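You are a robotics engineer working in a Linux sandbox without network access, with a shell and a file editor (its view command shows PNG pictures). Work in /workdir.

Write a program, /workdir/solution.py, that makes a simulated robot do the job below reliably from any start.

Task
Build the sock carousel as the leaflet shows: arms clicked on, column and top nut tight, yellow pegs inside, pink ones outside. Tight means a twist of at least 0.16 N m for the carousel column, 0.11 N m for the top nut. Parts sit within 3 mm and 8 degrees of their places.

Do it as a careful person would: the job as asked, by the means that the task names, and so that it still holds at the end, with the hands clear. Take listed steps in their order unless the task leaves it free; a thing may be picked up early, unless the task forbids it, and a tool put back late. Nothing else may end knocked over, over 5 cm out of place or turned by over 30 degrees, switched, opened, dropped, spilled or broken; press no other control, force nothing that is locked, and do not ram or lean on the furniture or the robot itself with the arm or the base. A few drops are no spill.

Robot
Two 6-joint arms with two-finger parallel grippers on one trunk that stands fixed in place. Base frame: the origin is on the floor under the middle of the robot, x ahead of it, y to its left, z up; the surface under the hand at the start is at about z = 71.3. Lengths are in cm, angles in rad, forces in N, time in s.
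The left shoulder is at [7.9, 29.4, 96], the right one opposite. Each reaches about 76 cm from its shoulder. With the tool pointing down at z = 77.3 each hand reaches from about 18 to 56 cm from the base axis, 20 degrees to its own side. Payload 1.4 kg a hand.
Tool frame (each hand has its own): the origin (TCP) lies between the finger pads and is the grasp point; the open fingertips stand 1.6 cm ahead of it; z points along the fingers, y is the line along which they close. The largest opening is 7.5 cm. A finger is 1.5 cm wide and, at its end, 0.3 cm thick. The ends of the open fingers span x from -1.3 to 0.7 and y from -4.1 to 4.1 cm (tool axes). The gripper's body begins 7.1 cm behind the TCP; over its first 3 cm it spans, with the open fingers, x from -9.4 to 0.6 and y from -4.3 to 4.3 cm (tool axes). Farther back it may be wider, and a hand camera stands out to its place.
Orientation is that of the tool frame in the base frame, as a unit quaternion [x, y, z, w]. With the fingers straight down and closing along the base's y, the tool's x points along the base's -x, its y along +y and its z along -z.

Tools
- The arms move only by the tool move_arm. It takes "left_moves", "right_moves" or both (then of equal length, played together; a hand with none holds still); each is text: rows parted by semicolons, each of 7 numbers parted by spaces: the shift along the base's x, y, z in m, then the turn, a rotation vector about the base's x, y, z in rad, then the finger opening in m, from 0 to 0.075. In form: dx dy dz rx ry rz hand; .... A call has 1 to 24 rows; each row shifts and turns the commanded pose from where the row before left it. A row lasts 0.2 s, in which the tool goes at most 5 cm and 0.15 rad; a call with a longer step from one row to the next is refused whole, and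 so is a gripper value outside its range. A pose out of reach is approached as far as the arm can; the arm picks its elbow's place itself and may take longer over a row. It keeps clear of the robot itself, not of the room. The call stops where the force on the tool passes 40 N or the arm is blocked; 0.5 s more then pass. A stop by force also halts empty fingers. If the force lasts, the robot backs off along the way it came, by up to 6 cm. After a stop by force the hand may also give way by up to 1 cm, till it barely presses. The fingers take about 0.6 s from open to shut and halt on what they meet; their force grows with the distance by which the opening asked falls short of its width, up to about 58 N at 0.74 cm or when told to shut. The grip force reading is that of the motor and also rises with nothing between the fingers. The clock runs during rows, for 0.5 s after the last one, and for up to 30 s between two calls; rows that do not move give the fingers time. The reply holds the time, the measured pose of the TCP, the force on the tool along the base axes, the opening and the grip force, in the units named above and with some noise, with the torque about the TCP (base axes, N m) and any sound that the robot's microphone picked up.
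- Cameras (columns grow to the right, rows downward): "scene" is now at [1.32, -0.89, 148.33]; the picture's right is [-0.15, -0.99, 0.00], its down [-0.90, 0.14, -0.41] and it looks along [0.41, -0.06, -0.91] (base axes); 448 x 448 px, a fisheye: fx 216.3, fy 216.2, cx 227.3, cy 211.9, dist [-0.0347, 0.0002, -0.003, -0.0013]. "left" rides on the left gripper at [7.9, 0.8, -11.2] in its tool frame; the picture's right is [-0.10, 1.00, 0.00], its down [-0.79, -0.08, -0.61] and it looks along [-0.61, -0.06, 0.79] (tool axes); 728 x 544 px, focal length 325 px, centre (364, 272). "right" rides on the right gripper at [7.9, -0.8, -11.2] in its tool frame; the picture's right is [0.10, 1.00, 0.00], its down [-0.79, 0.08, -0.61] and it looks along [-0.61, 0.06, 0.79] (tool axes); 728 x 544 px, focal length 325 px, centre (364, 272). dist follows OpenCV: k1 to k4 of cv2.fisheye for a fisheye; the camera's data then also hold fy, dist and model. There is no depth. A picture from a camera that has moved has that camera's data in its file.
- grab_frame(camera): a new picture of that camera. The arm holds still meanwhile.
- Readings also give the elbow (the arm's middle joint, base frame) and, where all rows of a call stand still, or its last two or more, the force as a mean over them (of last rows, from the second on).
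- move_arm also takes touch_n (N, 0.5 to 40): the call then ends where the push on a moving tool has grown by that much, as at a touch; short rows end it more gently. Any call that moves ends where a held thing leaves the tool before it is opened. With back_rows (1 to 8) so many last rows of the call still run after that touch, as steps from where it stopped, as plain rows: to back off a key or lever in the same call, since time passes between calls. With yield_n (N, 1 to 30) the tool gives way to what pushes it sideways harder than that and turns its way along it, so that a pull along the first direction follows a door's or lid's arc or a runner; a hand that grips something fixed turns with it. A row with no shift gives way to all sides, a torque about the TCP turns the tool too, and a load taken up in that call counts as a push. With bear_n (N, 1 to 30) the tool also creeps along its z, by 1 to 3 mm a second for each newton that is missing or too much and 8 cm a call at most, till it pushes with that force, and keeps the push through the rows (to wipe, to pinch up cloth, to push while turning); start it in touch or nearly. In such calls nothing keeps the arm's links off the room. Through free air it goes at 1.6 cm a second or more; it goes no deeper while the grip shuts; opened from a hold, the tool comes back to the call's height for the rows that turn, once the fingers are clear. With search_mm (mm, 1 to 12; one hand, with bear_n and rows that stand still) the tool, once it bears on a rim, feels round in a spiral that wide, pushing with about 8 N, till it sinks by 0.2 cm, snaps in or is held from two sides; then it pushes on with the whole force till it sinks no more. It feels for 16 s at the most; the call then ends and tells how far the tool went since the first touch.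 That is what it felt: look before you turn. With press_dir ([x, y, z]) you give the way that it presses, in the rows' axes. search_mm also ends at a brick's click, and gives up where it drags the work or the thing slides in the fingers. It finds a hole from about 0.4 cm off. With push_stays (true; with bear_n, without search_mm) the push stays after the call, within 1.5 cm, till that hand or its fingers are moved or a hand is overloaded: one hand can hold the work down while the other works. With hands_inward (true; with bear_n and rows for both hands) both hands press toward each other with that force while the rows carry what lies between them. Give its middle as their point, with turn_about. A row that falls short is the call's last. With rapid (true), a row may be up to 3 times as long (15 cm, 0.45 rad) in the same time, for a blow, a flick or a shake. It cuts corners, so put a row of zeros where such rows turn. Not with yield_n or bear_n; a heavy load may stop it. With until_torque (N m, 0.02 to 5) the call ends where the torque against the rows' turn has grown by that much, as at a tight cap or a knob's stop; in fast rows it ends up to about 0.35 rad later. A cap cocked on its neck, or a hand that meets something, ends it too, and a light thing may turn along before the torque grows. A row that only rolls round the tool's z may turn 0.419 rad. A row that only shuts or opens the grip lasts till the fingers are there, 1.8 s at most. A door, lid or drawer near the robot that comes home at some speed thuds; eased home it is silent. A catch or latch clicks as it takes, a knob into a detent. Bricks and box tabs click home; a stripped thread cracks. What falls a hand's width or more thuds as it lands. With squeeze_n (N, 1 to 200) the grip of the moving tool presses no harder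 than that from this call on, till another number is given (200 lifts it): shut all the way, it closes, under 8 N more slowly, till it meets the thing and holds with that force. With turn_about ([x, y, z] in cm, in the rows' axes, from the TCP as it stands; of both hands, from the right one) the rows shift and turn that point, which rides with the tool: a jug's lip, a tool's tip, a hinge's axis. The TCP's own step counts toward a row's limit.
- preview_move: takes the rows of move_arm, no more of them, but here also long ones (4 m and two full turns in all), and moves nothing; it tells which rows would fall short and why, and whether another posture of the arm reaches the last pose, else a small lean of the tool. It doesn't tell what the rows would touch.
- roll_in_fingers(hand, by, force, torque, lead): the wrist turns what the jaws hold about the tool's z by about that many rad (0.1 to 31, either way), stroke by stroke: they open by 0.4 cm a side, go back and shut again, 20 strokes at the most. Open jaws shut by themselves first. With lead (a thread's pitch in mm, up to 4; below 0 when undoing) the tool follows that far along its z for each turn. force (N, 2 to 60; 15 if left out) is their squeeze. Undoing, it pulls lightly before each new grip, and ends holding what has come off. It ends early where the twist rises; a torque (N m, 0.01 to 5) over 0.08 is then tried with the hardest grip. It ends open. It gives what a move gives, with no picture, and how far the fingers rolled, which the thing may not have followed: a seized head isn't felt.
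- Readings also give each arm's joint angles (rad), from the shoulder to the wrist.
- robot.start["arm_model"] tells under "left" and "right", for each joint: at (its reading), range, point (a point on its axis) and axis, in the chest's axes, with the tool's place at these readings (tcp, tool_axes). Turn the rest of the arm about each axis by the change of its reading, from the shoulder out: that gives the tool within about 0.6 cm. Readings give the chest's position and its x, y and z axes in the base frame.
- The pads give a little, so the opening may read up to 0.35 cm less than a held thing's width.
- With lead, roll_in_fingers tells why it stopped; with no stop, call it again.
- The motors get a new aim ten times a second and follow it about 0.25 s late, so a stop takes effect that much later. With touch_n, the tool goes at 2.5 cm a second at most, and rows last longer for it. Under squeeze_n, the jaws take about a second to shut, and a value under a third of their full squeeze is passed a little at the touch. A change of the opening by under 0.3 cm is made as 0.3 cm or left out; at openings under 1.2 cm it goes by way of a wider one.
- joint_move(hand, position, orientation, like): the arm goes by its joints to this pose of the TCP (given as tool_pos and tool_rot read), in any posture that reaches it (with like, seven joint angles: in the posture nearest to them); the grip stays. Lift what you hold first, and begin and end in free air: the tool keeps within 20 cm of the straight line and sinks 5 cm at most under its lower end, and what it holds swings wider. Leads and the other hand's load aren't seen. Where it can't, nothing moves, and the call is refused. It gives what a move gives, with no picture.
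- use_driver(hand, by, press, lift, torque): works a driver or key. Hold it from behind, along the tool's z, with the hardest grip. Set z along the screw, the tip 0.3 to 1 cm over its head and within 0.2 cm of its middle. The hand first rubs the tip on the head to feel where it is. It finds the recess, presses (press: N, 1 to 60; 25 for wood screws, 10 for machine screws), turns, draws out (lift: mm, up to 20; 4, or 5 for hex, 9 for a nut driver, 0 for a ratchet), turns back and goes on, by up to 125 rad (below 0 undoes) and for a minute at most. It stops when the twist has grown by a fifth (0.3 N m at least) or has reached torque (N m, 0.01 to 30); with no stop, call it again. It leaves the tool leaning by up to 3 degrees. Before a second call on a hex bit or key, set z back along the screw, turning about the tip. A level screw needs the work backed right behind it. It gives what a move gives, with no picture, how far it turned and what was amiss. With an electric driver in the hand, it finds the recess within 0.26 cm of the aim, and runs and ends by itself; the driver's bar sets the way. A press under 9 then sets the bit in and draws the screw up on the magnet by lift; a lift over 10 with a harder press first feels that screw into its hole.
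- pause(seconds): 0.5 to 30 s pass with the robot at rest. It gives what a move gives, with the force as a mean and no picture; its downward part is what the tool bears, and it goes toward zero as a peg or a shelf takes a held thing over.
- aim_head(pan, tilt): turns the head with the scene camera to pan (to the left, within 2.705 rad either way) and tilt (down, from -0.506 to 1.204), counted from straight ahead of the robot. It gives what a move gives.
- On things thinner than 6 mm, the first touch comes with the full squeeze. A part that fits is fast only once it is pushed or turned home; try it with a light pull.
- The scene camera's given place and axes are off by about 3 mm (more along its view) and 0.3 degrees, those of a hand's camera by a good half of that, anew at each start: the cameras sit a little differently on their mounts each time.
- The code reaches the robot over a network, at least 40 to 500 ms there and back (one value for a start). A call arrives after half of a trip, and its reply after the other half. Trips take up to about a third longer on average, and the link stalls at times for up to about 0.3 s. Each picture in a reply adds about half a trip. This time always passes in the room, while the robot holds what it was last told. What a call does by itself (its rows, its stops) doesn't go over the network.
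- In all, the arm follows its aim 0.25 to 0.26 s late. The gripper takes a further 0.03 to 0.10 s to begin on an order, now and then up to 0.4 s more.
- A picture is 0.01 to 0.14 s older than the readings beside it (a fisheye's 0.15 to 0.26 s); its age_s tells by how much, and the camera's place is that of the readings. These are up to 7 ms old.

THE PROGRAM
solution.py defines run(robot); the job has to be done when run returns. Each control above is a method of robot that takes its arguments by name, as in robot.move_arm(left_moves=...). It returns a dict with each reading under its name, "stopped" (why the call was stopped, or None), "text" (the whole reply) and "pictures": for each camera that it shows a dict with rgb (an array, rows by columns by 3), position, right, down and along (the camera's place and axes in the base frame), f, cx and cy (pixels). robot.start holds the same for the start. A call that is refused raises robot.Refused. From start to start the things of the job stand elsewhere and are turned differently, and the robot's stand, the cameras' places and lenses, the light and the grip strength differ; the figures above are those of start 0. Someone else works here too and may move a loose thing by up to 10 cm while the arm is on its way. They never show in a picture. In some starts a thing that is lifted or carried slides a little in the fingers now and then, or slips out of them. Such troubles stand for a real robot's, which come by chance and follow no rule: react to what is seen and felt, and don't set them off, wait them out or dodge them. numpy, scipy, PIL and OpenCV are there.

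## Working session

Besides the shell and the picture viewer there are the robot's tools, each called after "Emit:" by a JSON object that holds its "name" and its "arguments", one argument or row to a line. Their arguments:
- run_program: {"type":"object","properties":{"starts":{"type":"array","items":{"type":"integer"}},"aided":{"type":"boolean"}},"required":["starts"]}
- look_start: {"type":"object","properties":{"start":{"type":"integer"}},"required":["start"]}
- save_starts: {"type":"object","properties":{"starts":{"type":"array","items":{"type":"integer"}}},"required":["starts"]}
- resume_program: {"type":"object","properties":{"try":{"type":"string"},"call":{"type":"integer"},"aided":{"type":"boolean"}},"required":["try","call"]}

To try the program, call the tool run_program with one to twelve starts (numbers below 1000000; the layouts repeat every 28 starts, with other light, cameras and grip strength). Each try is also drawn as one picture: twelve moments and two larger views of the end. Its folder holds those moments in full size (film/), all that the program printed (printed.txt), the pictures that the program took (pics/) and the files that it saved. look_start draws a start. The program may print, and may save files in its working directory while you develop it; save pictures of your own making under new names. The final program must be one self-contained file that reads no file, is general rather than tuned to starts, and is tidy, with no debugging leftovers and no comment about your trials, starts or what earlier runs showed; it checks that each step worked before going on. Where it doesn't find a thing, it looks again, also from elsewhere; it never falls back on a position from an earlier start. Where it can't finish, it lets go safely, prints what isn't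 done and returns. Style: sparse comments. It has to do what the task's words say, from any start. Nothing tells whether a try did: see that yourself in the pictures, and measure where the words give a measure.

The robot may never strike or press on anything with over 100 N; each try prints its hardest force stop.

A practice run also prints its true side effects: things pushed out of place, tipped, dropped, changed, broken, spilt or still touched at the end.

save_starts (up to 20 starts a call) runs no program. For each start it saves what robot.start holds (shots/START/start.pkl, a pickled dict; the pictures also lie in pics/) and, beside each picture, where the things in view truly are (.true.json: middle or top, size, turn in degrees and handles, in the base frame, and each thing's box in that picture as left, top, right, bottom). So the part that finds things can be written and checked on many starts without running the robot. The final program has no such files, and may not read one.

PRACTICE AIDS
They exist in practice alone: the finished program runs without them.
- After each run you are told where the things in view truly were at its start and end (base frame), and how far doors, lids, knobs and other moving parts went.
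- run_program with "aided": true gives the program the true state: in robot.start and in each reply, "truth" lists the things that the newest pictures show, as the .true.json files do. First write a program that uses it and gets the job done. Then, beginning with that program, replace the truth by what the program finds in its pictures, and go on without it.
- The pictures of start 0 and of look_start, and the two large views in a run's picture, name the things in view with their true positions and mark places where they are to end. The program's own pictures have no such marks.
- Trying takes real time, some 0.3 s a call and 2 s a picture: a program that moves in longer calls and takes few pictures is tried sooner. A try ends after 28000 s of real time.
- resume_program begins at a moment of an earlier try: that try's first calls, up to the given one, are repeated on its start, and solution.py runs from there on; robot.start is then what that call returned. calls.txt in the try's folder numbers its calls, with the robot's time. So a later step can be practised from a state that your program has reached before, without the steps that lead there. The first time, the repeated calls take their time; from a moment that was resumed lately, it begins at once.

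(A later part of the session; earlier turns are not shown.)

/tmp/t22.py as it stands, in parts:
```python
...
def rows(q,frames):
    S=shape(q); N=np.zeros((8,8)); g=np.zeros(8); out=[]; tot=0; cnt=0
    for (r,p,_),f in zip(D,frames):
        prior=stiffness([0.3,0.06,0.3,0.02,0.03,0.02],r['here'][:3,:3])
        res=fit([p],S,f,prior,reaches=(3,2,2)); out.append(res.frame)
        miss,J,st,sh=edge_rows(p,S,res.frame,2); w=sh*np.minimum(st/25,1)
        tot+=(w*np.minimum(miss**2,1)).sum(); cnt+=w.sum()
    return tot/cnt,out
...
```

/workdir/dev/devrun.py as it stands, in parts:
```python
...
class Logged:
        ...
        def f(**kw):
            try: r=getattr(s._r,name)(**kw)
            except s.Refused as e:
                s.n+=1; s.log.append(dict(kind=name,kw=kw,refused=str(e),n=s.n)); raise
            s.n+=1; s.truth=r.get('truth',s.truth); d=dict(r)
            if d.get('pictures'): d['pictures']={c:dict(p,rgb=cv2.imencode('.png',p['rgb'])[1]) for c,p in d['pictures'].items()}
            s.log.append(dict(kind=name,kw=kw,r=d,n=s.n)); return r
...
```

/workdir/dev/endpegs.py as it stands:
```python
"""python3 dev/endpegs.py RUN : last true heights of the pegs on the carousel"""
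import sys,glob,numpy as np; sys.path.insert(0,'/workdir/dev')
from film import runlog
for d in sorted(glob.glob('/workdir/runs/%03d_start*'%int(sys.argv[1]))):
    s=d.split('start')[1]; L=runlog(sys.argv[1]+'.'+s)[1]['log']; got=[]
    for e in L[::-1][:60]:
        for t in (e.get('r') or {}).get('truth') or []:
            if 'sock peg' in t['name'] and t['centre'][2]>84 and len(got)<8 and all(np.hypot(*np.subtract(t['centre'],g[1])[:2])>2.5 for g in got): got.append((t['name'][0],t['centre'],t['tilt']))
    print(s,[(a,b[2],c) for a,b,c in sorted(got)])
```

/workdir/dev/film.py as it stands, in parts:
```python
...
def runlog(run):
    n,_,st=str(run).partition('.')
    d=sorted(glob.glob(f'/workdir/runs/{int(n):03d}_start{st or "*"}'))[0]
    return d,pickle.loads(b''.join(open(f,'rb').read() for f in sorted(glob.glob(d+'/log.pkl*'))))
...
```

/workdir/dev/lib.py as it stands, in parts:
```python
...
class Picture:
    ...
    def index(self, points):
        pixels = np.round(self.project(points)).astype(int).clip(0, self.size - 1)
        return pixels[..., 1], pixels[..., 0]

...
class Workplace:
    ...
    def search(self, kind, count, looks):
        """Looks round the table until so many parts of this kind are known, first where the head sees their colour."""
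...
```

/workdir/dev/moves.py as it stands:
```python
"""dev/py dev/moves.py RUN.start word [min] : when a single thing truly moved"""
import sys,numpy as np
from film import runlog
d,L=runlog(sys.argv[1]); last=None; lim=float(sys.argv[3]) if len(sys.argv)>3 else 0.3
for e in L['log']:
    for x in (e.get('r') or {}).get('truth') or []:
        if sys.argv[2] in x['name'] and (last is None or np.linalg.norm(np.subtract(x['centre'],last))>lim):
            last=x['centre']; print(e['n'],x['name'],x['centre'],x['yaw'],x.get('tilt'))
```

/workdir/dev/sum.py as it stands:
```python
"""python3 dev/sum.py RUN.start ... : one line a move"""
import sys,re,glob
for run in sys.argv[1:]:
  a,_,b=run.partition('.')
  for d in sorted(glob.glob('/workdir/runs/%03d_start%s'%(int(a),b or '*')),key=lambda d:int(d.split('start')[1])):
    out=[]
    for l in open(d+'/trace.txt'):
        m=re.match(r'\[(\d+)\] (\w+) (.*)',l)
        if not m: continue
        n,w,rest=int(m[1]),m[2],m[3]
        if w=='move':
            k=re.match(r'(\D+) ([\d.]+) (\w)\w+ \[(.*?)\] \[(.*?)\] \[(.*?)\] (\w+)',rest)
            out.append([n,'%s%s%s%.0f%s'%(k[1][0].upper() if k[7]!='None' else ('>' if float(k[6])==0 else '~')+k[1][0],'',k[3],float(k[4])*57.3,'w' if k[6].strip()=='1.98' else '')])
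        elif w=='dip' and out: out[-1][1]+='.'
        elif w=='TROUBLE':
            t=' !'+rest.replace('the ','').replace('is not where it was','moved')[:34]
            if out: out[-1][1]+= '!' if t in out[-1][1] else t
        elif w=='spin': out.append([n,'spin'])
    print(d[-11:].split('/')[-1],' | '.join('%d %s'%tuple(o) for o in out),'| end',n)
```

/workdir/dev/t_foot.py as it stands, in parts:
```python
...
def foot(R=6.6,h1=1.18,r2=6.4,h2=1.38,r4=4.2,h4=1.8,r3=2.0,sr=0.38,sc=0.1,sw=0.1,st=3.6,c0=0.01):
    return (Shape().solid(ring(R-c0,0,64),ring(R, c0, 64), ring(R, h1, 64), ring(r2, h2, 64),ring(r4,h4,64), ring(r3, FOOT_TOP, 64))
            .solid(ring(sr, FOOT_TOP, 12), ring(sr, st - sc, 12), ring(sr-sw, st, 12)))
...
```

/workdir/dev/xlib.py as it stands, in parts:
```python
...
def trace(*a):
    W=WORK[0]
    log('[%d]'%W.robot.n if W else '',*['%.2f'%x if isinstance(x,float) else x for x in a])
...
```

```bash
cd /workdir; python3 dev/sum.py 95; python3 dev/endpegs.py 95; python3 dev/tight.py 95; grep -h "unseen [1-9]" runs/095*/trace.txt
```

```text
95_start151 41 ~pr30 | 62 ~cl102 | 84 ~al10 | 105 Cl68. | 208 ~al10 | 230 ~yr20 | 257 ~pl40w | 283 >hr52 | 295 Hr40. | 323 Al10.. | 382 Ar30.. | 426 Ar40. | 456 spin | 466 Ar20. | 498 Nl30. | 617 Yl10. | 648 Yr20. | 680 Yr40. | 721 Yr40w... | 798 Pr20.. | 845 Pl20. | 889 Pl40. | 924 spin | 931 Pr20. | end 962
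95_start152 43 ~pr10 | 63 Cl30. | 157 Hl30 !hub moved  | 165 Hl20. | 197 Al10. | 228 Al10. | 255 Ar40. | 284 spin | 294 Al10. | 321 Nr40. | 441 Yr20. | 474 Yl30. | 507 Yr50.. | 554 >yr67 | 569 >yr67 | 578 >yr52 | 585 ~yr52w | 608 Yl0 !yellow peg moved  | 614 ~yr25 | 640 ~yl-32 | 665 Yl0. | 694 Pr20. | 737 Pl10. | 766 Pl10. | 802 Pr40w !pink peg does not come in line  | 864 spin | 873 Pl10... | end 973
95_start153 44 ~cl-50 | 70 Cl0. | 171 Hl30. | 205 Al0. | 233 Al0. | 274 Ar30. | 313 spin | 323 Ar40.. | 375 Nr52. | 495 Yl20. | 530 Yr30. | 563 Yl20. | 594 spin | 601 Yr30. | 644 Pl10. | 673 Pl10. | 704 Pr30. | 745 ~pr66 | 770 Pl10. | end 820
95_start154 43 ~cr102 | 67 Cr60. | 171 Hr30.. | 224 Ar30. | 255 Ar30... | 325 spin | 335 Ar20. | 375 Al30. | 414 Nr52.. | 557 Yr20. | 589 Yl20. | 621 Yr40. | 657 spin | 667 Yr20. | 699 Pr20. | 736 Pl0. | 773 spin | 780 Pr20. | 822 spin | 831 Pr40 !pink peg moved  | 837 Pr50.. | end 895
95_start155 45 ~pr30 | 66 ~cr130 | 88 Cl68.... | 217 Hl30. | 252 Al20. | 297 Al20. | 330 Al0. | 361 Al0. | 399 Nl46. | 517 Yl20. | 548 Yl20. | 582 Yl10. | 609 spin | 617 Yr30. | 652 Pl10. | 682 Pl10. | 712 Pr30. | 751 spin | 761 Pr30. | end 810
95_start156 45 ~al10 | 68 ~pr40 | 95 ~cr-90 | 115 Cl68. | 220 Hr40. | 259 Al20. | 295 Al20. | 326 Al10. | 364 Ar40....... | 483 >nr61 | 491 >nr52 | 500 Nr52. | 624 Yl20. | 655 Yl10. | 682 Yl20. | 720 Yr40. | 758 Pl10. | 798 Pr20. | 828 spin | 838 Pr20. | 882 spin | 892 Pl50w. | end 961
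95_start157 43 ~yr0w | 63 Cr75. | 184 Hr20. | 216 Ar10. | 245 Ar10. | 287 >ar46 | 294 Ar10. | 331 Ar0. | 366 Nr20. | 475 Yr10. | 503 Yr20. | 534 Yr10. | 564 Yr30. | 597 Pr10. | 641 Pr20. | 683 Pr10. | 713 ~pr-30 | 744 Pl20. | end 780
95_start158 43 ~cl90 | 68 ~cr-50 | 91 Cl30...... | 292 Hr40. | 329 Al10. | 360 Al0. | 393 Al0. | 435 ~al10 | 457 Al-15. | 488 ~nr52 !nut moved  | 497 >nr65 | 505 Nr52 !fingers do not get round nut  | 522 Nr52. | 636 Yl20. | 679 Yl10. | 711 Yl10. | 741 spin | 748 Yr50. | 813 Pl10. | 848 Pl10. | 878 Pl20. | 909 Pr20 !pink peg moved  | 915 Pr20. | end 957
95_start159 42 ~pl10 | 64 ~al30 | 86 ~al20 | 107 ~cr-50 | 133 ~al30 | 158 Cr68. | 271 Hl30. | 309 Al20. | 345 Al20. | 385 Al10. | 415 Al30. | 447 ~yr50 | 471 >nr57 | 479 >nr52 | 489 Nr52....... | 701 Yl10. | 734 Yr30. | 774 spin | 784 Yr30. | 823 Yl50. | 856 Pl10. | 888 Pl30. | 922 Pr30. | 950 spin | 962 Pr30. | end 998
95_start160 43 Cr75. | 150 ~al30 | 170 Hl30. | 205 Al10. | 233 Al10. | 269 Al20. | 308 ~yl40w | 331 >ar57 | 344 >ar46 | 351 ~pl40w | 376 >ar46 | 387 >ar52 | 394 >ar40 | 401 spin | 411 Al46. | 445 Nr46.. | 572 Yl20. | 603 Yl20.. | 645 Yl10. | 676 Yl50. | 733 Pl20. | 777 Pl10. | 824 Pr30. | 857 Pl0. | end 900
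95_start161 41 ~ar30 | 63 ~cl-50 | 88 Cl0. | 180 Hl46. | 214 Al20. | 244 Al10. | 284 Al10. | 316 Al20. | 350 Nr52. | 463 Yl10. | 491 Yl30. | 525 Yr30. | 556 spin | 566 Yr50w... | 671 Pr20. | 706 Pl10. | 744 spin | 751 Pr20. | 786 Pr60w !pink peg moved  | 789 Pr50w !pink peg is not held as it should  | 817 Pl30. | end 863
95_start162 43 ~al30 | 68 ~al20 | 88 ~pr20 | 113 ~pl10 | 136 ~cl-70 | 159 Cl68. | 268 Hl40. | 300 Al0. | 331 Al10. | 372 Ar30.. | 429 ~ar10 | 450 Al0. | 486 Nr46. | 610 Yl10. | 646 Yr30. | 685 spin | 695 Yr30. | 733 Yl50. | 767 Pl10.. | 816 Pr20. | 852 Pl30. | 886 spin | 894 Pr40. | end 930
151 [('p', 85.6, 0), ('p', 85.6, 0), ('p', 85.6, 2), ('p', 85.6, 1), ('y', 85.6, 2), ('y', 85.6, 2), ('y', 85.6, 2), ('y', 85.6, 1)]
152 [('p', 85.6, 0), ('p', 85.6, 1), ('p', 85.6, 1), ('p', 85.6, 1), ('y', 85.6, 0), ('y', 85.6, 0), ('y', 85.6, 2), ('y', 85.6, 1)]
153 [('p', 85.6, 0), ('p', 85.6, 1), ('p', 85.6, 1), ('p', 85.6, 1), ('y', 85.6, 1), ('y', 85.6, 1), ('y', 85.6, 0), ('y', 85.6, 1)]
154 [('p', 85.6, 1), ('p', 85.6, 1), ('p', 85.6, 0), ('p', 85.6, 0), ('y', 85.6, 1), ('y', 85.6, 0), ('y', 85.6, 1), ('y', 85.6, 1)]
155 [('p', 85.6, 3), ('p', 85.6, 0), ('p', 85.6, 2), ('p', 85.6, 0), ('y', 85.6, 2), ('y', 85.6, 2), ('y', 85.6, 1), ('y', 85.6, 0)]
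156 [('p', 85.6, 1), ('p', 85.6, 2), ('p', 85.6, 0), ('p', 85.7, 6), ('y', 85.6, 2), ('y', 85.6, 1), ('y', 85.6, 2), ('y', 85.6, 1)]
157 [('p', 85.6, 1), ('p', 85.6, 0), ('p', 85.6, 1), ('p', 85.7, 4), ('y', 85.6, 1), ('y', 85.6, 1), ('y', 85.6, 1), ('y', 85.6, 1)]
158 [('p', 85.6, 1), ('p', 85.6, 0), ('p', 85.6, 1), ('p', 85.6, 2), ('y', 85.6, 2), ('y', 85.6, 1), ('y', 85.6, 1), ('y', 85.6, 1)]
159 [('p', 85.6, 1), ('p', 85.6, 1), ('p', 85.6, 1), ('p', 85.6, 0), ('y', 85.6, 1), ('y', 85.6, 2), ('y', 85.6, 0), ('y', 85.6, 1)]
160 [('p', 85.6, 1), ('p', 85.6, 2), ('p', 85.6, 0), ('p', 85.6, 0), ('y', 85.6, 1), ('y', 85.6, 1), ('y', 85.6, 0), ('y', 85.6, 1)]
161 [('p', 85.6, 1), ('p', 85.6, 1), ('p', 85.6, 1), ('p', 85.6, 0), ('y', 85.6, 0), ('y', 85.6, 0), ('y', 85.6, 2), ('y', 85.6, 0)]
162 [('p', 85.6, 1), ('p', 85.6, 0), ('p', 85.6, 1), ('p', 85.6, 1), ('y', 85.6, 1), ('y', 85.6, 0), ('y', 85.6, 1), ('y', 85.6, 0)]
151 column twist 0.50 free 0.07 rel 126.0->127.0 | op nut twist 0.49 free 0.04 rel 146.0->146.0
152 column twist 0.58 free 0.09 rel 112.0->112.0 | op nut twist 0.54 free 0.06 rel 30.0->30.0
153 column twist 0.44 free 0.08 rel 336.0->336.0 | op nut twist 0.49 free 0.06 rel 45.0->45.0
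154 column twist 0.47 free 0.10 rel 265.0->265.0 | op nut twist 0.54 free 0.05 rel 15.0->15.0
155 column twist 0.59 free 0.06 rel 315.0->315.0 | op nut twist 0.54 free 0.04 rel 243.0->243.0
156 column twist 0.56 free 0.07 rel 199.0->203.0 | op nut twist 0.38 free 0.06 rel 182.0->182.0
157 column twist 0.51 free 0.07 rel 269.0->269.0 | op nut twist 0.43 free 0.06 rel 187.0->187.0
158 column twist 0.45 free 0.07 rel 259.0->259.0 | op nut twist 0.39 free 0.06 rel 291.0->291.0
159 column twist 0.45 free 0.08 rel 289.0->289.0 | op nut twist 0.46 free 0.07 rel 42.0->42.0
160 column twist 0.73 free 0.07 rel 295.0->295.0 | op nut twist 0.47 free 0.06 rel 166.0->166.0
161 column twist 0.57 free 0.05 rel 237.0->237.0 | op nut twist 0.42 free 0.06 rel 124.0->124.0
162 column twist 0.45 free 0.08 rel 221.0->221.0 | op nut twist 0.49 free 0.06 rel 12.0->12.0
```

```bash
cd /workdir; diff -r dev/src dev/src095 && echo same; grep "stroke\|tighten" runs/095_start156/trace.txt | head -30 | cut -c1-260; python3 dev/tight.py 92 | grep 128; dev/py dev/moves.py 95.156 foot; dev/py dev/moves.py 95.156 column | tail -12
```

```text
same
[159] stroke True 1.62 [-0.12 -0.37  0.05] [ 0.8 -1.2  0.3] 3.00 [-0.11 -0.13 -0.27]  [([34.0, 19.3, 82.5], -43.0, 0, 76.5)]
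[164] stroke True 1.65 [-0.17 -0.22  0.07] [ 2.1 -0.3  1.7] 3.04 [-0.09 -0.03 -0.17]  [([34.0, 19.3, 82.4], 110.0, 0, 76.5)]
[169] stroke True 1.66 [-0.23 -0.27  0.09] [ 1.5 -0.9  1.2] 3.04 [-0.04  0.04 -0.1 ]  [([34.0, 19.3, 82.3], -95.0, 0, 76.4)]
[174] stroke True 1.65 [-0.18 -0.24  0.07] [ 3.1 -0.8  0.4] 3.04 [-0.11 -0.13 -0.17]  [([34.0, 19.3, 82.2], 60.0, 0, 76.3)]
[179] stroke True 1.66 [-0.22 -0.25  0.11] [ 1.2 -1.6  1.4] 3.04 [-0.06 -0.01 -0.11]  [([34.0, 19.3, 82.2], -146.0, 0, 76.2)]
[184] stroke False -0.97 [-0.23 -0.24 -0.26] [2.4 1.5 2.1] 3.04 [-0.11  0.11 -0.14] stopped in row 4 (left hand): the torque grew by the amount asked; the [([34.0, 19.3, 82.2], 174.0, 0, 76.2)]
[194] tighten 0.00 -1.63 [ 0.07 -0.01 -0.14] [ 1.8 -0.3 10.7] [([34.0, 19.3, 82.2], 174.0, 0, 76.2), ([73.9, -7.9, 75.0], -27.0, 0, 74.0), ([34.0, 19.3, 75.8], -40.0, 0, 74.0)] 
[195] tighten 0.01 -1.63 [0.08 0.02 0.21] [-3.1  0.6 10.2] [([34.0, 19.3, 82.2], 174.0, 0, 76.2), ([73.9, -7.9, 75.0], -27.0, 0, 74.0), ([34.0, 19.3, 75.8], -40.0, 0, 74.0)] 
[196] tighten 0.03 -1.62 [ 0.06 -0.09  0.27] [-3.5  0.7  9. ] [([34.0, 19.3, 82.2], 174.0, 0, 76.2), ([73.9, -7.9, 75.0], -27.0, 0, 74.0), ([34.0, 19.3, 75.8], -40.0, 0, 74.0)] 
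[197] tighten 0.04 -1.61 [ 0.05 -0.1   0.3 ] [-2.1  0.1  9.8] [([34.0, 19.3, 82.2], 173.0, 0, 76.2), ([73.9, -7.9, 75.0], -27.0, 0, 74.0), ([34.0, 19.3, 75.8], -40.0, 0, 74.0)] 
[198] tighten 0.06 -1.59 [ 0.03 -0.16  0.25] [-3.9  0.3 10. ] [([34.0, 19.3, 82.2], 172.0, 0, 76.2), ([73.9, -7.9, 75.0], -27.0, 0, 74.0), ([34.0, 19.3, 75.8], -40.0, 0, 74.0)] 
[199] tighten 0.07 -1.57 [ 0.03 -0.44  0.29] [-4.8  0.4 10.5] [([34.0, 19.3, 82.2], 171.0, 0, 76.2), ([73.9, -7.9, 75.0], -27.0, 0, 74.0), ([34.0, 19.3, 75.8], -40.0, 0, 74.0)] 
[200] tighten 0.09 -1.57 [ 0.06 -0.1   0.27] [-3.1  0.1  9.9] [([34.0, 19.3, 82.2], 171.0, 0, 76.2), ([73.9, -7.9, 75.0], -27.0, 0, 74.0), ([34.0, 19.3, 75.8], -40.0, 0, 74.0)] 
[201] tighten 0.10 -1.55 [0.11 0.09 0.33] [-2.5  0.3  9.7] [([34.0, 19.3, 82.2], 170.0, 0, 76.2), ([73.9, -7.9, 75.0], -27.0, 0, 74.0), ([34.0, 19.3, 75.8], -40.0, 0, 74.0)] 
[202] tighten 0.12 -1.53 [-0.02 -0.39  0.29] [-3.8  0.4  8.8] [([34.0, 19.3, 82.2], 169.0, 0, 76.2), ([73.9, -7.9, 75.0], -27.0, 0, 74.0), ([34.0, 19.3, 75.8], -40.0, 0, 74.0)] 
[203] tighten 0.14 -1.52 [ 0.02 -0.2   0.34] [-3.7  0.1 10.5] [([34.0, 19.3, 82.2], 168.0, 0, 76.2), ([73.9, -7.9, 75.0], -27.0, 0, 74.0), ([34.0, 19.3, 75.8], -40.0, 0, 74.0)] 
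[204] tighten 0.15 -1.50 [ 0.05 -0.12  0.32] [-4.7 -0.3 10.2] [([34.0, 19.3, 82.2], 167.0, 0, 76.2), ([73.9, -7.9, 75.0], -27.0, 0, 74.0), ([34.0, 19.3, 75.8], -40.0, 0, 74.0)] 
[205] tighten 0.16 -1.50 [ 0.03 -0.1   0.33] [-3.8  0.6  9.7] [([34.0, 19.3, 82.2], 167.0, 0, 76.2), ([73.9, -7.9, 75.0], -27.0, 0, 74.0), ([34.0, 19.3, 75.8], -40.0, 0, 74.0)] 
[206] tighten 0.18 -1.48 [ 0.12 -0.05  0.3 ] [-3.1  0.5  9.1] [([34.0, 19.3, 82.2], 166.0, 0, 76.2), ([73.9, -7.9, 75.0], -27.0, 0, 74.0), ([34.0, 19.3, 75.8], -40.0, 0, 74.0)] 
[207] tighten 0.20 -1.47 [ 0.08 -0.09  0.39] [-3.5  0.4 10.2] [([34.0, 19.3, 82.2], 165.0, 0, 76.2), ([73.9, -7.9, 75.0], -27.0, 0, 74.0), ([34.0, 19.3, 75.8], -40.0, 0, 74.0)] 
[208] tighten 0.21 -1.45 [ 0.01 -0.26  0.33] [-3.8  0.8 10.4] [([34.0, 19.3, 82.2], 164.0, 0, 76.2), ([73.9, -7.9, 75.0], -27.0, 0, 74.0), ([34.0, 19.3, 75.8], -40.0, 0, 74.0)] 
[209] tighten 0.22 -1.44 [ 0.03 -0.38  0.37] [-4.7  2.8 11.8] [([34.0, 19.3, 82.1], 164.0, 0, 76.2), ([73.9, -7.9, 75.0], -27.0, 0, 74.0), ([34.0, 19.3, 75.8], -40.0, 0, 74.0)] 
[210] tighten 0.24 -1.42 [ 0.   -0.37  0.33] [-4.5  0.8 10.4] [([34.0, 19.3, 82.1], 162.0, 0, 76.2), ([73.9, -7.9, 75.0], -27.0, 0, 74.0), ([34.0, 19.3, 75.8], -40.0, 0, 74.0)] 
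[211] tighten 0.26 -1.42 [ 0.05 -0.04  0.37] [-2.7  0.7 10. ] [([34.0, 19.3, 82.1], 162.0, 0, 76.2), ([73.9, -7.9, 75.0], -27.0, 0, 74.0), ([34.0, 19.3, 75.8], -40.0, 0, 74.0)] 
[212] tighten 0.27 -1.40 [0.2  0.13 0.34] [-3.2  0.6 10.3] [([34.0, 19.3, 82.1], 161.0, 0, 76.2), ([73.9, -7.9, 75.0], -27.0, 0, 74.0), ([34.0, 19.3, 75.8], -40.0, 0, 74.0)] 
[213] tighten 0.28 -1.38 [0.17 0.14 0.35] [-1.9 -0.4 10.2] [([34.0, 19.3, 82.1], 161.0, 0, 76.2), ([73.9, -7.9, 75.0], -27.0, 0, 74.0), ([34.0, 19.3, 75.8], -40.0, 0, 74.0)] 
[214] tighten 0.30 -1.37 [0.18 0.16 0.34] [-3.3 -0.2 11. ] [([34.0, 19.3, 82.1], 160.0, 0, 76.2), ([73.9, -7.9, 75.0], -27.0, 0, 74.0), ([34.0, 19.3, 75.8], -40.0, 0, 74.0)] 
[215] tighten 0.32 -1.36 [0.17 0.09 0.42] [-3.2  0.  10.4] [([34.0, 19.3, 82.1], 159.0, 0, 76.2), ([73.9, -7.9, 75.0], -27.0, 0, 74.0), ([34.0, 19.3, 75.8], -40.0, 0, 74.0)] 
[216] tighten 0.33 -1.36 [-0.03 -0.37  0.56] [-4.1  0.4 10.3] [([34.0, 19.3, 82.1], 159.0, 0, 76.2), ([73.9, -7.9, 75.0], -27.0, 0, 74.0), ([34.0, 19.3, 75.8], -40.0, 0, 74.0)] 
[541] stroke True 1.64 [-0.11 -0.31  0.05] [ 2.5 -0.3  0.6] 2.90 [-0.17 -0.28 -0.29]  [([34.1, 19.2, 88.5], 148.0, 0, 87.5)]
128 column twist 0.46 free 0.06 rel 244.0->244.0 | op nut twist 0.50 free 0.07 rel 154.0->154.0
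1 weighted carousel foot [34.1, 19.3, 75.8] -40.0 0
923 weighted carousel foot [34.3, 18.9, 76.0] -36.0 1
128 carousel column [33.6, 19.9, 84.5] 159.0 3
129 carousel column [33.6, 19.7, 83.7] 159.0 3
130 carousel column [33.8, 19.3, 83.9] 159.0 2
131 carousel column [34.0, 19.1, 83.8] 158.0 1
133 carousel column [34.3, 18.9, 84.1] 158.0 1
134 carousel column [34.1, 19.1, 83.9] 158.0 1
141 carousel column [34.1, 19.2, 83.3] 159.0 1
144 carousel column [34.1, 19.3, 82.9] 159.0 1
146 carousel column [34.0, 19.3, 82.5] 159.0 0
209 carousel column [34.0, 19.3, 82.1] 164.0 0
922 carousel column [34.3, 19.1, 82.2] 166.0 1
924 carousel column [34.3, 18.8, 82.2] 168.0 0
```

```bash
cd /workdir && awk -F'[][]' '$2>=892' runs/095_start156/trace.txt | grep -v "   miss\|   held\|   arm" | cut -c1-220 | head -70
```

```text
   [892] met 0.68/95 0.72/122 dz -0.02 spun [-0.05 -0.01 -0.02] [ -0.3   0.2 -51.1] [(-141.0, 0)] 
[892] move pink peg 6.28 left [0.87] [4.43] [1.98] 1 [66.62 -0.88 76.65]
[894] confirm pink peg 0.91 56.94 0.89 1.00 [-0.26  0.06 -0.04 -0.    0.   -0.01] [ 0.01 -0.   -0.  ]
[894] opening 1.90
[897] confirm pink peg 0.74 70.62 0.82 1.00 [ 0.21  0.04 -0.17  0.   -0.    0.  ] [ 0.4  -0.16 -0.17]
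[898] pick miss [0.03 0.02 0.03 0.   0.01 0.  ]
   [903] met 0.80/72 0.87/167 0.95/89 dz -0.04 spun [ 0.02  0.   -0.  ] [  0.7  -0.  -51.1] [(-141.0, 0)]  ERR pink lean 50 along -0.19 prior -0.03 lat 0.13
   [905] met 0.71/78 0.85/171 0.97/90 dz -0.10 spun [0.03 0.04 0.01] [  0.6  -0.2 -51.1] [(-141.0, 0)]  ERR pink lean 50 along -0.11 prior 0.04 lat 0.12
   [910] met 0.79/92 0.86/176 0.96/89 dz -0.13 spun [ 0.03  0.02 -0.  ] [  0.4  -0.2 -51.2] [(-141.0, 0)]  ERR pink lean 50 along -0.09 prior 0.06 lat 0.13
   [912] met 0.76/90 0.85/174 0.98/85 dz -0.12 spun [ 0.03 -0.01 -0.  ] [  0.4  -0.2 -51.2] [(-141.0, 0)]  ERR pink lean 50 along -0.11 prior 0.05 lat 0.09
[913] dip 0.67 [-4.8 -0.6  3. ] [([38.7, 22.9, 85.5], 39.0, 0, 82.8), ([41.6, 25.2, 89.0], 38.0, 3, 86.3)]
   [914] met 0.86/105 0.84/172 0.89/74 dz -0.12 spun [-0.    0.03  0.02] [ -0.7   0.2 -51.4] [(-142.0, 1)]  ERR pink lean 50 along -0.03 prior 0.13 lat 0.10
[914] sunk 0.43 [-0.03  0.03  0.02] [-0.08  0.1  -0.43]
[915] press 6 2.87 [-1.5  2.4 12.3] [([41.7, 25.2, 88.4], 38.0, 3, 85.7)] [([34.1, 19.2, 82.2], 165.0, 0, 76.2)]
[916] press 6 2.26 [-1.7  3.  12.5] [([41.8, 25.0, 87.8], 38.0, 3, 85.1)] [([34.1, 19.2, 82.2], 165.0, 0, 76.2)]
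[917] press 6 1.81 [-2.9  2.6 12.1] [([41.9, 24.9, 87.4], 38.0, 4, 84.7)] [([34.1, 19.2, 82.2], 164.0, 0, 76.2)]
[918] press 6 1.70 [-2.5  2.5 15.1] [([42.0, 24.8, 87.3], 37.0, 4, 84.6)] [([34.1, 19.2, 82.1], 164.0, 0, 76.2)]
[919] press 9 1.54 [-3.6  3.2 17.6] [([42.0, 24.7, 87.2], 37.0, 5, 84.5)] [([34.1, 19.2, 82.1], 164.0, 0, 76.2)]
[920] press 12 0.99 [-2.4  5.5 21.1] [([42.1, 24.7, 87.1], 37.0, 5, 84.4)] [([34.1, 19.2, 82.1], 164.0, 0, 76.2)]
[921] press 12 0.86 [-3.2  4.7 22.2] [([42.1, 24.7, 87.1], 36.0, 5, 84.4)] [([34.1, 19.2, 82.2], 165.0, 0, 76.2)]
[922] press 15 0.62 [-4.7  4.7 23.7] [([42.3, 24.6, 87.0], 36.0, 5, 84.3)] [([34.3, 19.1, 82.2], 166.0, 1, 76.3)]
[923] press 18 0.44 [-1.7  5.2 28.3] [([42.4, 24.5, 86.9], 36.0, 6, 84.1)] [([34.4, 18.9, 82.3], 167.0, 2, 76.3)]
[924] seated [-4.5  1.6  7.6] [([42.3, 24.3, 87.1], 36.0, 6, 84.3)]
   [928] met 0.76/70 0.65/256 dz -0.11 spun [ 0.03 -0.02 -0.02] [  0.6  -0.1 -56.2] [(-146.0, 0)] 
[928] inspect pink peg 1 1.76 met 0.56 62.02 colour 0.84 0.81
   [930] met 0.87/133 0.64/328 dz -0.04 spun [0.03 0.01 0.05] [  0.4  -0.2 -55.7] [(-146.0, 0)] 
[930] inspect pink peg 1 1.59 met 0.79 39.08 colour 0.94 0.79
   [932] met 0.76/27 0.81/64 0.93/61 dz 0.00 spun [-0.05 -0.06  0.01] [  0.8  -0.7 -57.1] [(-146.0, 0)] 
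[937] press 6 1.14 [ 0.5  1.3 12.6] [([42.4, 24.0, 86.7], 34.0, 4, 84.0)] [([34.3, 18.7, 82.1], 168.0, 0, 76.2)]
[938] press 6 0.58 [ 0.3  0.5 11.8] [([42.4, 24.0, 86.2], 34.0, 5, 83.5)] [([34.3, 18.7, 82.1], 168.0, 0, 76.2)]
[939] press 6 0.23 [-0.9  1.2 13.4] [([42.4, 24.0, 85.8], 34.0, 5, 83.1)] [([34.3, 18.7, 82.1], 168.0, 0, 76.2)]
[940] press 6 -0.20 [ 0.8  0.6 14.3] [([42.5, 23.9, 85.4], 34.0, 5, 82.7)] [([34.3, 18.7, 82.1], 168.0, 0, 76.2)]
[941] press 6 -0.21 [ 0.4  0.  14.6] [([42.5, 24.0, 85.4], 34.0, 5, 82.7)] [([34.3, 18.7, 82.1], 168.0, 0, 76.2)]
   [946] met 0.83/135 0.58/325 dz 0.02 spun [-0.01 -0.04 -0.01] [  0.7   1.  -57.4] [(-147.0, 0)] 
[946] inspect pink peg 1 0.02 met 0.62 37.98 colour 0.92 0.54
[946] unseen 0
   [951] met 0.81/144 0.69/275 dz -0.05 spun [ 0.07 -0.12 -0.04] [ -0.2  -0.6 -57.5] [(-147.0, 0)] 
[951] inspect nut 0 -0.00 met 0.81 77.21 colour 1.00 1.00
[951] inspect yellow peg 0 0.04 met 0.87 31.20 colour 0.93 0.58
[951] inspect yellow peg 2 0.06 met 0.55 31.17 colour 0.93 0.58
[951] inspect yellow peg 1 0.05 met 0.82 17.23 colour 0.99 0.38
[951] inspect yellow peg 3 0.01 met 0.87 23.97 colour 0.99 0.38
[951] inspect pink peg 2 0.15 met 0.87 29.04 colour 0.93 0.64
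[951] inspect pink peg 3 0.09 met 0.80 34.86 colour 0.94 0.43
[951] inspect pink peg 0 0.00 met 0.58 17.84 colour 0.90 0.27
[951] inspect pink peg 1 0.16 met 0.80 13.34 colour 0.90 0.44
   [956] met 0.91/145 0.49/342 dz 0.07 spun [-0.01  0.    0.05] [  1.1   0.2 -56.9] [(-147.0, 0)] 
[956] inspect yellow peg 1 -0.07 met 0.89 39.90 colour 0.91 0.57
[956] inspect pink peg 0 0.61 met 0.38 22.52 colour 0.95 0.67
[956] inspect pink peg 1 -0.05 met 0.77 24.23 colour 0.95 0.55
   [961] met 0.85/173 0.65/232 dz -0.08 spun [ 0.03 -0.04 -0.04] [ -0.   -0.2 -57.5] [(-147.0, 0)] 
[961] inspect pink peg 0 0.01 met 0.70 42.12 colour 0.93 0.58
[961] unseen 0
```

```bash
cd /workdir && cat > dev/relyaw.py <<'E'
import sys,numpy as np
from film import runlog
for spec in sys.argv[2:]:
    d,L=runlog(spec); last=None; out=[]; a,b={'column':('carousel column','carousel foot'),'nut':('top nut','carousel column')}[sys.argv[1]]; first=None
    for e in L['log']:
        T=e.get('r',{}).get('truth') or []
        c=[t for t in T if a in t['name']]; f=[t for t in T if b in t['name']]
        if not(c and f) or np.linalg.norm(np.subtract(c[0]['centre'],f[0]['centre'])[:2])>0.35: continue
        z=c[0]['centre'][2]
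        if z>(82.58 if sys.argv[1]=='column' else 88.65): continue
        rel=(c[0]['yaw']-f[0]['yaw'])%360
        if first is None: first=rel
        rel=(rel-first+180)%360-180
        if last is None or abs(rel-last)>1: out.append('%d:%d'%(e['n'],rel)); last=rel
    print(spec,*out,'end',rel,flush=True)
E
dev/py dev/relyaw.py column 95.151 95.152 95.153 95.154 95.155 95.156 95.157 95.158 95.159 95.160 95.161 95.162; dev/py dev/relyaw.py nut 95.151 95.152 95.153 95.154 95.155 95.156
```

```text
95.151 127:0 141:156 146:-49 147:-51 151:106 152:104 156:-101 161:54 162:52 166:12 181:10 184:8 187:6 189:4 192:2 194:0 end 1.0
95.152 85:0 99:154 104:-49 105:-51 109:105 110:103 114:-100 115:-102 119:52 124:12 139:10 142:8 144:6 146:4 149:2 151:0 end 0.0
95.153 98:0 111:156 116:-50 121:106 122:104 126:-102 131:55 132:53 136:15 149:13 152:11 155:9 157:7 160:5 163:3 166:0 end 0.0
95.154 91:0 107:155 112:-51 118:105 124:-101 130:54 135:13 150:11 154:9 157:7 159:5 161:3 164:1 end 1.0
95.155 144:0 155:155 160:-50 161:-52 165:103 170:-100 171:-102 175:54 180:19 195:16 199:14 202:12 204:10 207:8 210:6 212:4 end 4.0
95.156 146:0 159:158 160:156 164:-49 169:106 174:-99 179:55 184:15 198:13 201:11 203:9 206:7 208:5 210:3 214:1 392:11 615:9 618:7 917:5 end 4.0
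95.157 109:0 123:157 124:155 128:-50 133:106 138:-100 143:56 144:54 148:15 162:13 164:11 167:9 169:7 173:5 174:3 178:1 end 0.0
95.158 215:0 229:157 230:155 234:-48 235:-50 240:105 245:-101 251:53 256:14 271:11 275:9 278:7 281:5 283:3 286:1 end 0.0
95.159 197:0 212:157 213:155 217:-48 218:-50 222:105 227:-101 232:56 233:53 237:13 251:11 254:9 256:7 259:5 262:3 264:1 end 0.0
95.160 71:0 72:-3 87:153 92:-50 93:-53 97:102 102:-102 103:-104 107:51 112:13 113:16 126:14 129:12 132:10 134:8 136:6 139:4 142:1 end 0.0
95.161 105:0 118:156 119:154 124:-50 129:104 134:-102 139:53 144:14 159:12 162:10 165:8 167:6 170:4 172:2 175:0 end 0.0
95.162 194:0 206:156 207:154 211:-50 216:106 217:104 221:-100 222:-102 226:53 231:13 232:15 245:13 248:10 251:8 254:6 256:4 259:2 261:0 264:-2 end -2.0
95.151 526:0 539:158 540:155 544:-49 549:107 550:104 554:-99 555:-102 559:55 560:53 564:-150 565:-152 569:4 570:2 574:159 575:157 579:-46 580:-49 584:108 585:106 589:8 603:6 607:3 610:1 end 0.0
95.152 344:0 360:156 361:154 365:-51 370:103 375:-101 376:-104 380:53 381:50 385:-155 390:0 395:156 396:153 400:-50 401:-52 405:104 406:101 410:8 411:10 424:8 427:6 429:4 432:2 434:0 end 0.0
95.153 399:0 415:157 416:155 420:-49 425:107 426:105 430:-97 431:-99 435:55 440:-149 441:-151 445:4 450:160 451:158 455:-44 456:-46 460:110 461:108 465:6 466:9 479:7 482:5 484:3 486:1 489:-1 end -1.0
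95.154 457:0 475:155 480:-50 485:105 487:107 491:-96 492:-98 496:58 501:-148 506:8 511:162 516:-42 517:-44 521:112 526:8 527:11 540:9 543:7 545:5 547:3 551:1 end 0.0
95.155 425:0 438:156 439:154 443:-49 444:-51 448:104 453:-101 454:-103 458:54 459:52 463:-152 464:-154 468:2 469:0 473:155 478:-48 479:-50 483:106 484:104 488:9 502:7 506:5 508:3 510:1 end 0.0
95.156 525:0 541:155 546:-50 547:-52 551:103 556:-102 561:51 566:-154 571:2 572:0 576:157 577:155 581:-48 582:-51 586:106 587:104 591:5 606:3 609:1 617:-1 end 0.0
```

```bash
cd /workdir && awk -F'[][]' '$2>=364 && $2<=483' runs/095_start156/trace.txt | grep -v "   miss\|   held\|   arm" | cut -c1-230 | head -50; cat > /tmp/t.py <<'E'
from film import runlog
import numpy as np
d,L=runlog('95.156')
for e in L['log']:
    if 384<=e['n']<=396:
        r=e['r']; T=r.get('truth') or []
        print(e['n'],e['kind'],r.get('right_tool_pos'),r.get('right_wrist_force'),r.get('heard'),r.get('stopped'),[(t['name'].split()[-1],t['centre'],t['yaw'],t['tilt']) for t in T if any(w in t['name'] for w in('column','foot','hub'))])
E
dev/py /tmp/t.py
```

```text
   [364] met 0.86/85 0.94/447 dz 0.00 spun [ 0.    0.01 -0.1 ] [ -0.2   0.1 -27. ] [(-117.0, 0)] 
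[364] inspect arm 3 0.04 met 0.99 153.00 colour 0.95 0.98
[364] unseen 0
[364] move arm 3.56 right [0.7] [0.24] [1.8] 1 [60.89  0.9  74.5 ]
[369] confirm arm 0.99 93.00 0.86 0.80 [ 0.25 -0.04 -0.04  0.    0.   -0.  ] [ 0.07  0.04 -0.04]
[369] opening 1.90
[371] confirm arm 0.98 110.00 0.69 0.76 [-0.17  0.07 -0.11  0.   -0.    0.  ] [ 0.29  0.16 -0.11]
[372] pick miss [-0.04 -0.01 -0.06 -0.    0.    0.  ]
[377]    slip 0.86 0.86 0.77 0.77 [-0.04  0.01 -0.01 -0.    0.   -0.  ]
   [377] met 0.86/55 0.96/708 dz -0.01 spun [ 0.06  0.12 -0.12] [ -0.    0.1 -26.9] [(-117.0, 0)] SKEW seen 1.1 true 1 ERR arm lean 40 along 0.02 prior 0.01 lat 0.06
   [381] met 0.53/72 0.95/760 dz -0.02 spun [-0.08  0.19 -0.1 ] [ -0.4  -0.5 -26.7] [(-117.0, 0)] SKEW seen 0.2 true 0 ERR arm lean 40 along 0.01 prior -0.00 lat 0.05
[384]    slip 0.87 0.88 0.82 0.82 [ 0.  0. -0. -0.  0.  0.]
   [384] met 0.86/74 0.95/758 dz -0.05 spun [ 0.04  0.07 -0.01] [ -0.4   0.1 -26.7] [(-117.0, 0)] SKEW seen 0.6 true 0 ERR arm lean 40 along -0.04 prior -0.05 lat 0.11
[389]    slip 0.86 0.88 0.82 0.82 [ 0.01  0.   -0.01 -0.   -0.    0.  ]
   [389] met 0.87/75 0.95/759 dz -0.03 spun [ 0.03  0.04 -0.08] [ -0.1   0.1 -26.7] [(-117.0, 0)] SKEW seen 0.8 true 1 ERR arm lean 40 along -0.00 prior -0.01 lat 0.07
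[390] dip 0.04 [-2.7 -6.1  0.9] [([36.8, 24.7, 87.3], 64.0, 1, 86.7)]
   [391] met 0.88/80 0.96/798 dz 0.01 spun [ 0.08  0.14 -0.09] [ -0.7   0.2 -26.7] [(-117.0, 1)] SKEW seen 0.7 true 1 ERR arm lean 40 along 0.02 prior 0.02 lat 0.04
[391] sunk 0.02 [-0.02 -0.04  0.02] [ 0.03  0.03 -0.02]
[393]    slip 0.64 0.93 0.68 0.81 [ 0.46 -0.02 -0.08 -0.01  0.11  0.01]
   [393] met 0.81/69 0.95/761 dz -0.07 spun [0.06 0.08 0.02] [ -0.2   0.2 -36.4] [(-127.0, 0)] SKEW seen 10.1 true 10 ERR arm lean 40 along -0.29 prior -0.29 lat 0.05
   [397] met 0.66/58 0.94/847 dz 0.01 spun [ 0.11  0.12 -0.1 ] [ -0.1   0.  -36.5] [(-127.0, 0)] SKEW seen -0.2 true 0 ERR arm lean 40 along -0.35 prior -0.33 lat 0.06
   [399] met 0.79/57 0.92/846 dz -0.00 spun [ 0.11  0.13 -0.1 ] [ -0.1  -0.  -36.5] [(-127.0, 0)] SKEW seen 0.9 true 1 ERR arm lean 40 along -0.34 prior -0.33 lat 0.02
[400] dip -0.03 [-1.6 -1.4  3.5] [([37.9, 24.5, 87.4], 54.0, 2, 86.8)]
   [401] met 0.86/62 0.94/876 dz -0.03 spun [ 0.12  0.17 -0.09] [ -0.2  -0.  -36.5] [(-127.0, 0)] SKEW seen 0.9 true 1 ERR arm lean 40 along -0.31 prior -0.30 lat 0.04
[401] sunk -0.10 [-0.04 -0.12  0.05] [0.1  0.09 0.1 ]
   [403] met 0.79/58 0.92/879 dz 0.04 spun [ 0.12  0.15 -0.1 ] [ -0.1   0.1 -36.5] [(-127.0, 0)] SKEW seen 0.9 true 1 ERR arm lean 40 along -0.27 prior -0.27 lat 0.04
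   [409] met 0.71/38 0.95/823 dz 0.02 spun [ 0.16  0.23 -0.14] [ -0.2   0.1 -36.5] [(-127.0, 0)] SKEW seen -0.6 true -1 ERR arm lean 40 along -0.29 prior -0.28 lat 0.08
   [412] met 0.75/36 0.94/830 dz 0.03 spun [ 0.19  0.29 -0.19] [ -0.2   0.1 -36.5] [(-127.0, 0)] SKEW seen -0.8 true -1 ERR arm lean 40 along -0.26 prior -0.25 lat 0.07
[413] dip -0.09 [-1.8 -2.8  3.4] [([38.0, 24.4, 87.4], 52.0, 3, 86.8)]
   [414] met 0.73/39 0.95/873 dz 0.09 spun [ 0.21  0.33 -0.23] [ -0.2  -0.1 -36.5] [(-127.0, 0)] SKEW seen -0.8 true -1 ERR arm lean 40 along -0.36 prior -0.34 lat 0.04
[414] sunk -0.10 [-0.07 -0.17  0.07] [0.06 0.05 0.1 ]
[416]    slip 0.73 0.88 0.76 0.79 [ 0.2  -0.03 -0.27  0.    0.01 -0.01]
   [416] met 0.72/37 0.94/865 dz -0.09 spun [0.09 0.14 0.01] [ -0.2   0.3 -36.5] [(-127.0, 0)] SKEW seen -0.6 true -1 ERR arm lean 40 along -0.22 prior -0.27 lat 0.07
[422]    slip 0.79 0.77 0.76 0.76 [ 0.02  0.01  0.   -0.01  0.02 -0.  ]
   [422] met 0.68/31 0.93/834 dz 0.01 spun [ 0.14  0.22 -0.12] [ -0.1   0.1 -36.6] [(-127.0, 0)] SKEW seen -0.5 true -1 ERR arm lean 40 along -0.21 prior -0.25 lat 0.04
[427]    slip 0.69 0.73 0.75 0.74 [ 0.    0.    0.02 -0.01  0.   -0.  ]
   [427] met 0.82/57 0.93/839 dz -0.08 spun [ 0.07  0.09 -0.  ] [ -0.1   0.1 -36.5] [(-127.0, 0)] SKEW seen 1.3 true 1 ERR arm lean 40 along -0.25 prior -0.30 lat 0.05
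[428] dip 0.03 [-2.5 -4.   3.5] [([37.7, 24.1, 87.3], 53.0, 2, 86.7)]
   [429] met 0.79/65 0.93/855 dz 0.03 spun [ 0.16  0.22 -0.15] [ -0.3   0.1 -36.4] [(-127.0, 0)] SKEW seen 1.2 true 0 ERR arm lean 40 along -0.24 prior -0.29 lat 0.08
[429] sunk -0.11 [-0.09 -0.22  0.09] [-0.08 -0.24  0.11]
[431]    slip 0.72 0.75 0.72 0.74 [-0.03 -0.    0.03 -0.01  0.01 -0.01]
   [431] met 0.80/63 0.95/856 dz 0.06 spun [ 0.14  0.21 -0.13] [ -0.1   0.1 -36.5] [(-127.0, 0)] SKEW seen 0.5 true 0 ERR arm lean 40 along -0.35 prior -0.39 lat 0.06
[433]    slip 0.71 0.71 0.72 0.74 [-0.    0.02  0.01 -0.02 -0.   -0.01]
   [433] met 0.78/54 0.93/883 dz 0.03 spun [ 0.15  0.21 -0.14] [ -0.1   0.  -36.5] [(-127.0, 0)] SKEW seen 1.1 true 0 ERR arm lean 40 along -0.28 prior -0.33 lat 0.01
[438]    slip 0.67 0.72 0.74 0.73 [-0.03 -0.01  0.02 -0.01  0.01 -0.  ]
   [438] met 0.72/37 0.93/876 dz 0.05 spun [ 0.14  0.22 -0.13] [ -0.    0.1 -36.5] [(-127.0, 0)] SKEW seen -0.6 true -1 ERR arm lean 40 along -0.24 prior -0.29 lat 0.05
[440]    slip 0.67 0.73 0.72 0.74 [-0.01  0.01  0.02 -0.01 -0.   -0.01]
   [440] met 0.80/39 0.94/880 dz 0.06 spun [ 0.15  0.23 -0.14] [ -0.    0.  -36.5] [(-127.0, 0)] SKEW seen -0.2 true 0 ERR arm lean 40 along -0.28 prior -0.32 lat 0.04
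[441] dip -0.16 [-3.4 -4.2  3.5] [([37.9, 24.5, 87.6], 53.0, 3, 86.8)]
   [442] met 0.75/43 0.95/898 dz 0.02 spun [ 0.2   0.3  -0.18] [ -0.3   0.1 -36.5] [(-127.0, 0)] SKEW seen -0.2 true 0 ERR arm lean 40 along -0.22 prior -0.25 lat 0.04
384 grab_frame None None None None [('foot', [34.0, 19.3, 75.8], -40.0, 0), ('hub', [34.1, 19.3, 85.8], -117.0, 0), ('column', [34.0, 19.3, 82.1], 159.0, 0)]
385 move_arm [35.58, 19.54, 88.32] [-1.4, -2.0, -0.9] None None [('foot', [34.0, 19.3, 75.8], -40.0, 0), ('hub', [34.1, 19.3, 85.8], -117.0, 0), ('column', [34.0, 19.3, 82.1], 159.0, 0)]
386 move_arm [35.54, 19.57, 88.33] [0.4, -0.9, -1.4] None None [('foot', [34.0, 19.3, 75.8], -40.0, 0), ('hub', [34.1, 19.3, 85.8], -117.0, 0), ('column', [34.0, 19.3, 82.1], 159.0, 0)]
387 move_arm [35.6, 19.55, 88.33] [0.7, -0.8, -1.1] None None [('foot', [34.0, 19.3, 75.8], -40.0, 0), ('hub', [34.1, 19.3, 85.8], -117.0, 0), ('column', [34.0, 19.3, 82.1], 159.0, 0)]
388 move_arm [35.61, 19.6, 88.36] [1.6, -0.1, -1.1] None None [('foot', [34.0, 19.3, 75.8], -40.0, 0), ('hub', [34.1, 19.3, 85.8], -117.0, 0), ('column', [34.0, 19.3, 82.1], 159.0, 0)]
389 grab_frame None None None None [('foot', [34.0, 19.3, 75.8], -40.0, 0), ('hub', [34.1, 19.3, 85.8], -117.0, 0), ('column', [34.0, 19.3, 82.1], 159.0, 0)]
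390 move_arm [35.65, 19.63, 87.72] [-2.7, -6.1, 0.9] None None [('foot', [34.0, 19.3, 75.8], -40.0, 0), ('hub', [34.1, 19.3, 85.8], -117.0, 1), ('column', [34.0, 19.3, 82.1], 159.0, 0)]
391 grab_frame None None None None [('foot', [34.0, 19.3, 75.8], -40.0, 0), ('hub', [34.1, 19.3, 85.8], -117.0, 1), ('column', [34.0, 19.3, 82.1], 159.0, 0)]
392 move_arm [35.89, 19.7, 88.43] [1.2, 1.6, -1.1] None None [('foot', [34.1, 19.3, 75.8], -39.0, 0), ('hub', [34.1, 19.3, 85.8], -127.0, 1), ('column', [34.1, 19.3, 82.2], 171.0, 0)]
393 grab_frame None None None None [('foot', [34.1, 19.3, 75.8], -39.0, 0), ('hub', [34.1, 19.3, 85.8], -127.0, 0), ('column', [34.1, 19.3, 82.2], 171.0, 0)]
394 move_arm [35.93, 19.66, 87.66] [2.7, 5.4, 0.8] None None [('foot', [34.1, 19.3, 75.8], -39.0, 0), ('hub', [34.1, 19.3, 85.8], -127.0, 0), ('column', [34.1, 19.3, 82.2], 171.0, 0)]
395 move_arm [35.84, 19.45, 87.7] [3.0, 4.4, -1.2] None None [('foot', [34.1, 19.3, 75.8], -39.0, 0), ('hub', [34.1, 19.3, 85.8], -127.0, 0), ('column', [34.1, 19.3, 82.2], 171.0, 0)]
396 move_arm [35.97, 19.71, 87.96] [1.9, 2.5, -1.2] None None [('foot', [34.1, 19.3, 75.8], -39.0, 0), ('hub', [34.1, 19.3, 85.8], -127.0, 0), ('column', [34.1, 19.3, 82.2], 171.0, 0)]
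```

```bash
cd /workdir && cat > /tmp/t2.py <<'E'
import glob,re,numpy as np
R={'column':[], 'nut':[]}
for f in glob.glob('runs/09[235]_*/trace.txt'):
    free=[];rows=[];k=0
    def flush():
        global rows,free,k
        if rows:
            name='column' if k==0 else 'nut'; end=rows[-1][0]
            R[name]+=[((a-end+180)%360-180,t-np.median(free)) for a,t in rows[2:]]; k+=1; rows=[]; free=[]
    for l in open(f):
        if ' stroke True' in l:
            flush(); free.append(float(re.search(r'True \S+ \[([^\]]*)\]',l)[1].split()[2]))
        if ' tighten ' in l:
            t=float(re.search(r'tighten \S+ \S+ \[([^\]]*)\]',l)[1].split()[2]); T=eval(l[l.index('[(['):l.rindex(')]')+2])
            col=[x for x in T if 81<x[0][2]<83]; foot=[x for x in T if abs(x[0][2]-75.8)<0.15]; nut=[x for x in T if x[0][2]>87]
            if k==0 and col and foot: rows.append((col[0][1]-foot[0][1],t))
            if k==1 and col and nut: rows.append((nut[0][1]-col[0][1],t))
    flush()
for n,v in R.items():
    v=np.array(v); print(n,[(a,round(float(np.median(v[abs(v[:,0]-a)<0.6,1])),2)) for a in range(0,15) if (abs(v[:,0]-a)<0.6).sum()>3])
E
python3 /tmp/t2.py
```

```text
column [(0, 0.33), (1, 0.28), (2, 0.28), (3, 0.28), (4, 0.28), (5, 0.28), (6, 0.28), (7, 0.26), (8, 0.25), (9, 0.24), (10, 0.23), (11, 0.21), (12, 0.2), (13, 0.19), (14, 0.18)]
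nut [(0, 0.28), (1, 0.19), (2, 0.19), (3, 0.18), (4, 0.19), (5, 0.18), (6, 0.18), (7, 0.18), (8, 0.17), (9, 0.16), (10, 0.16)]
```

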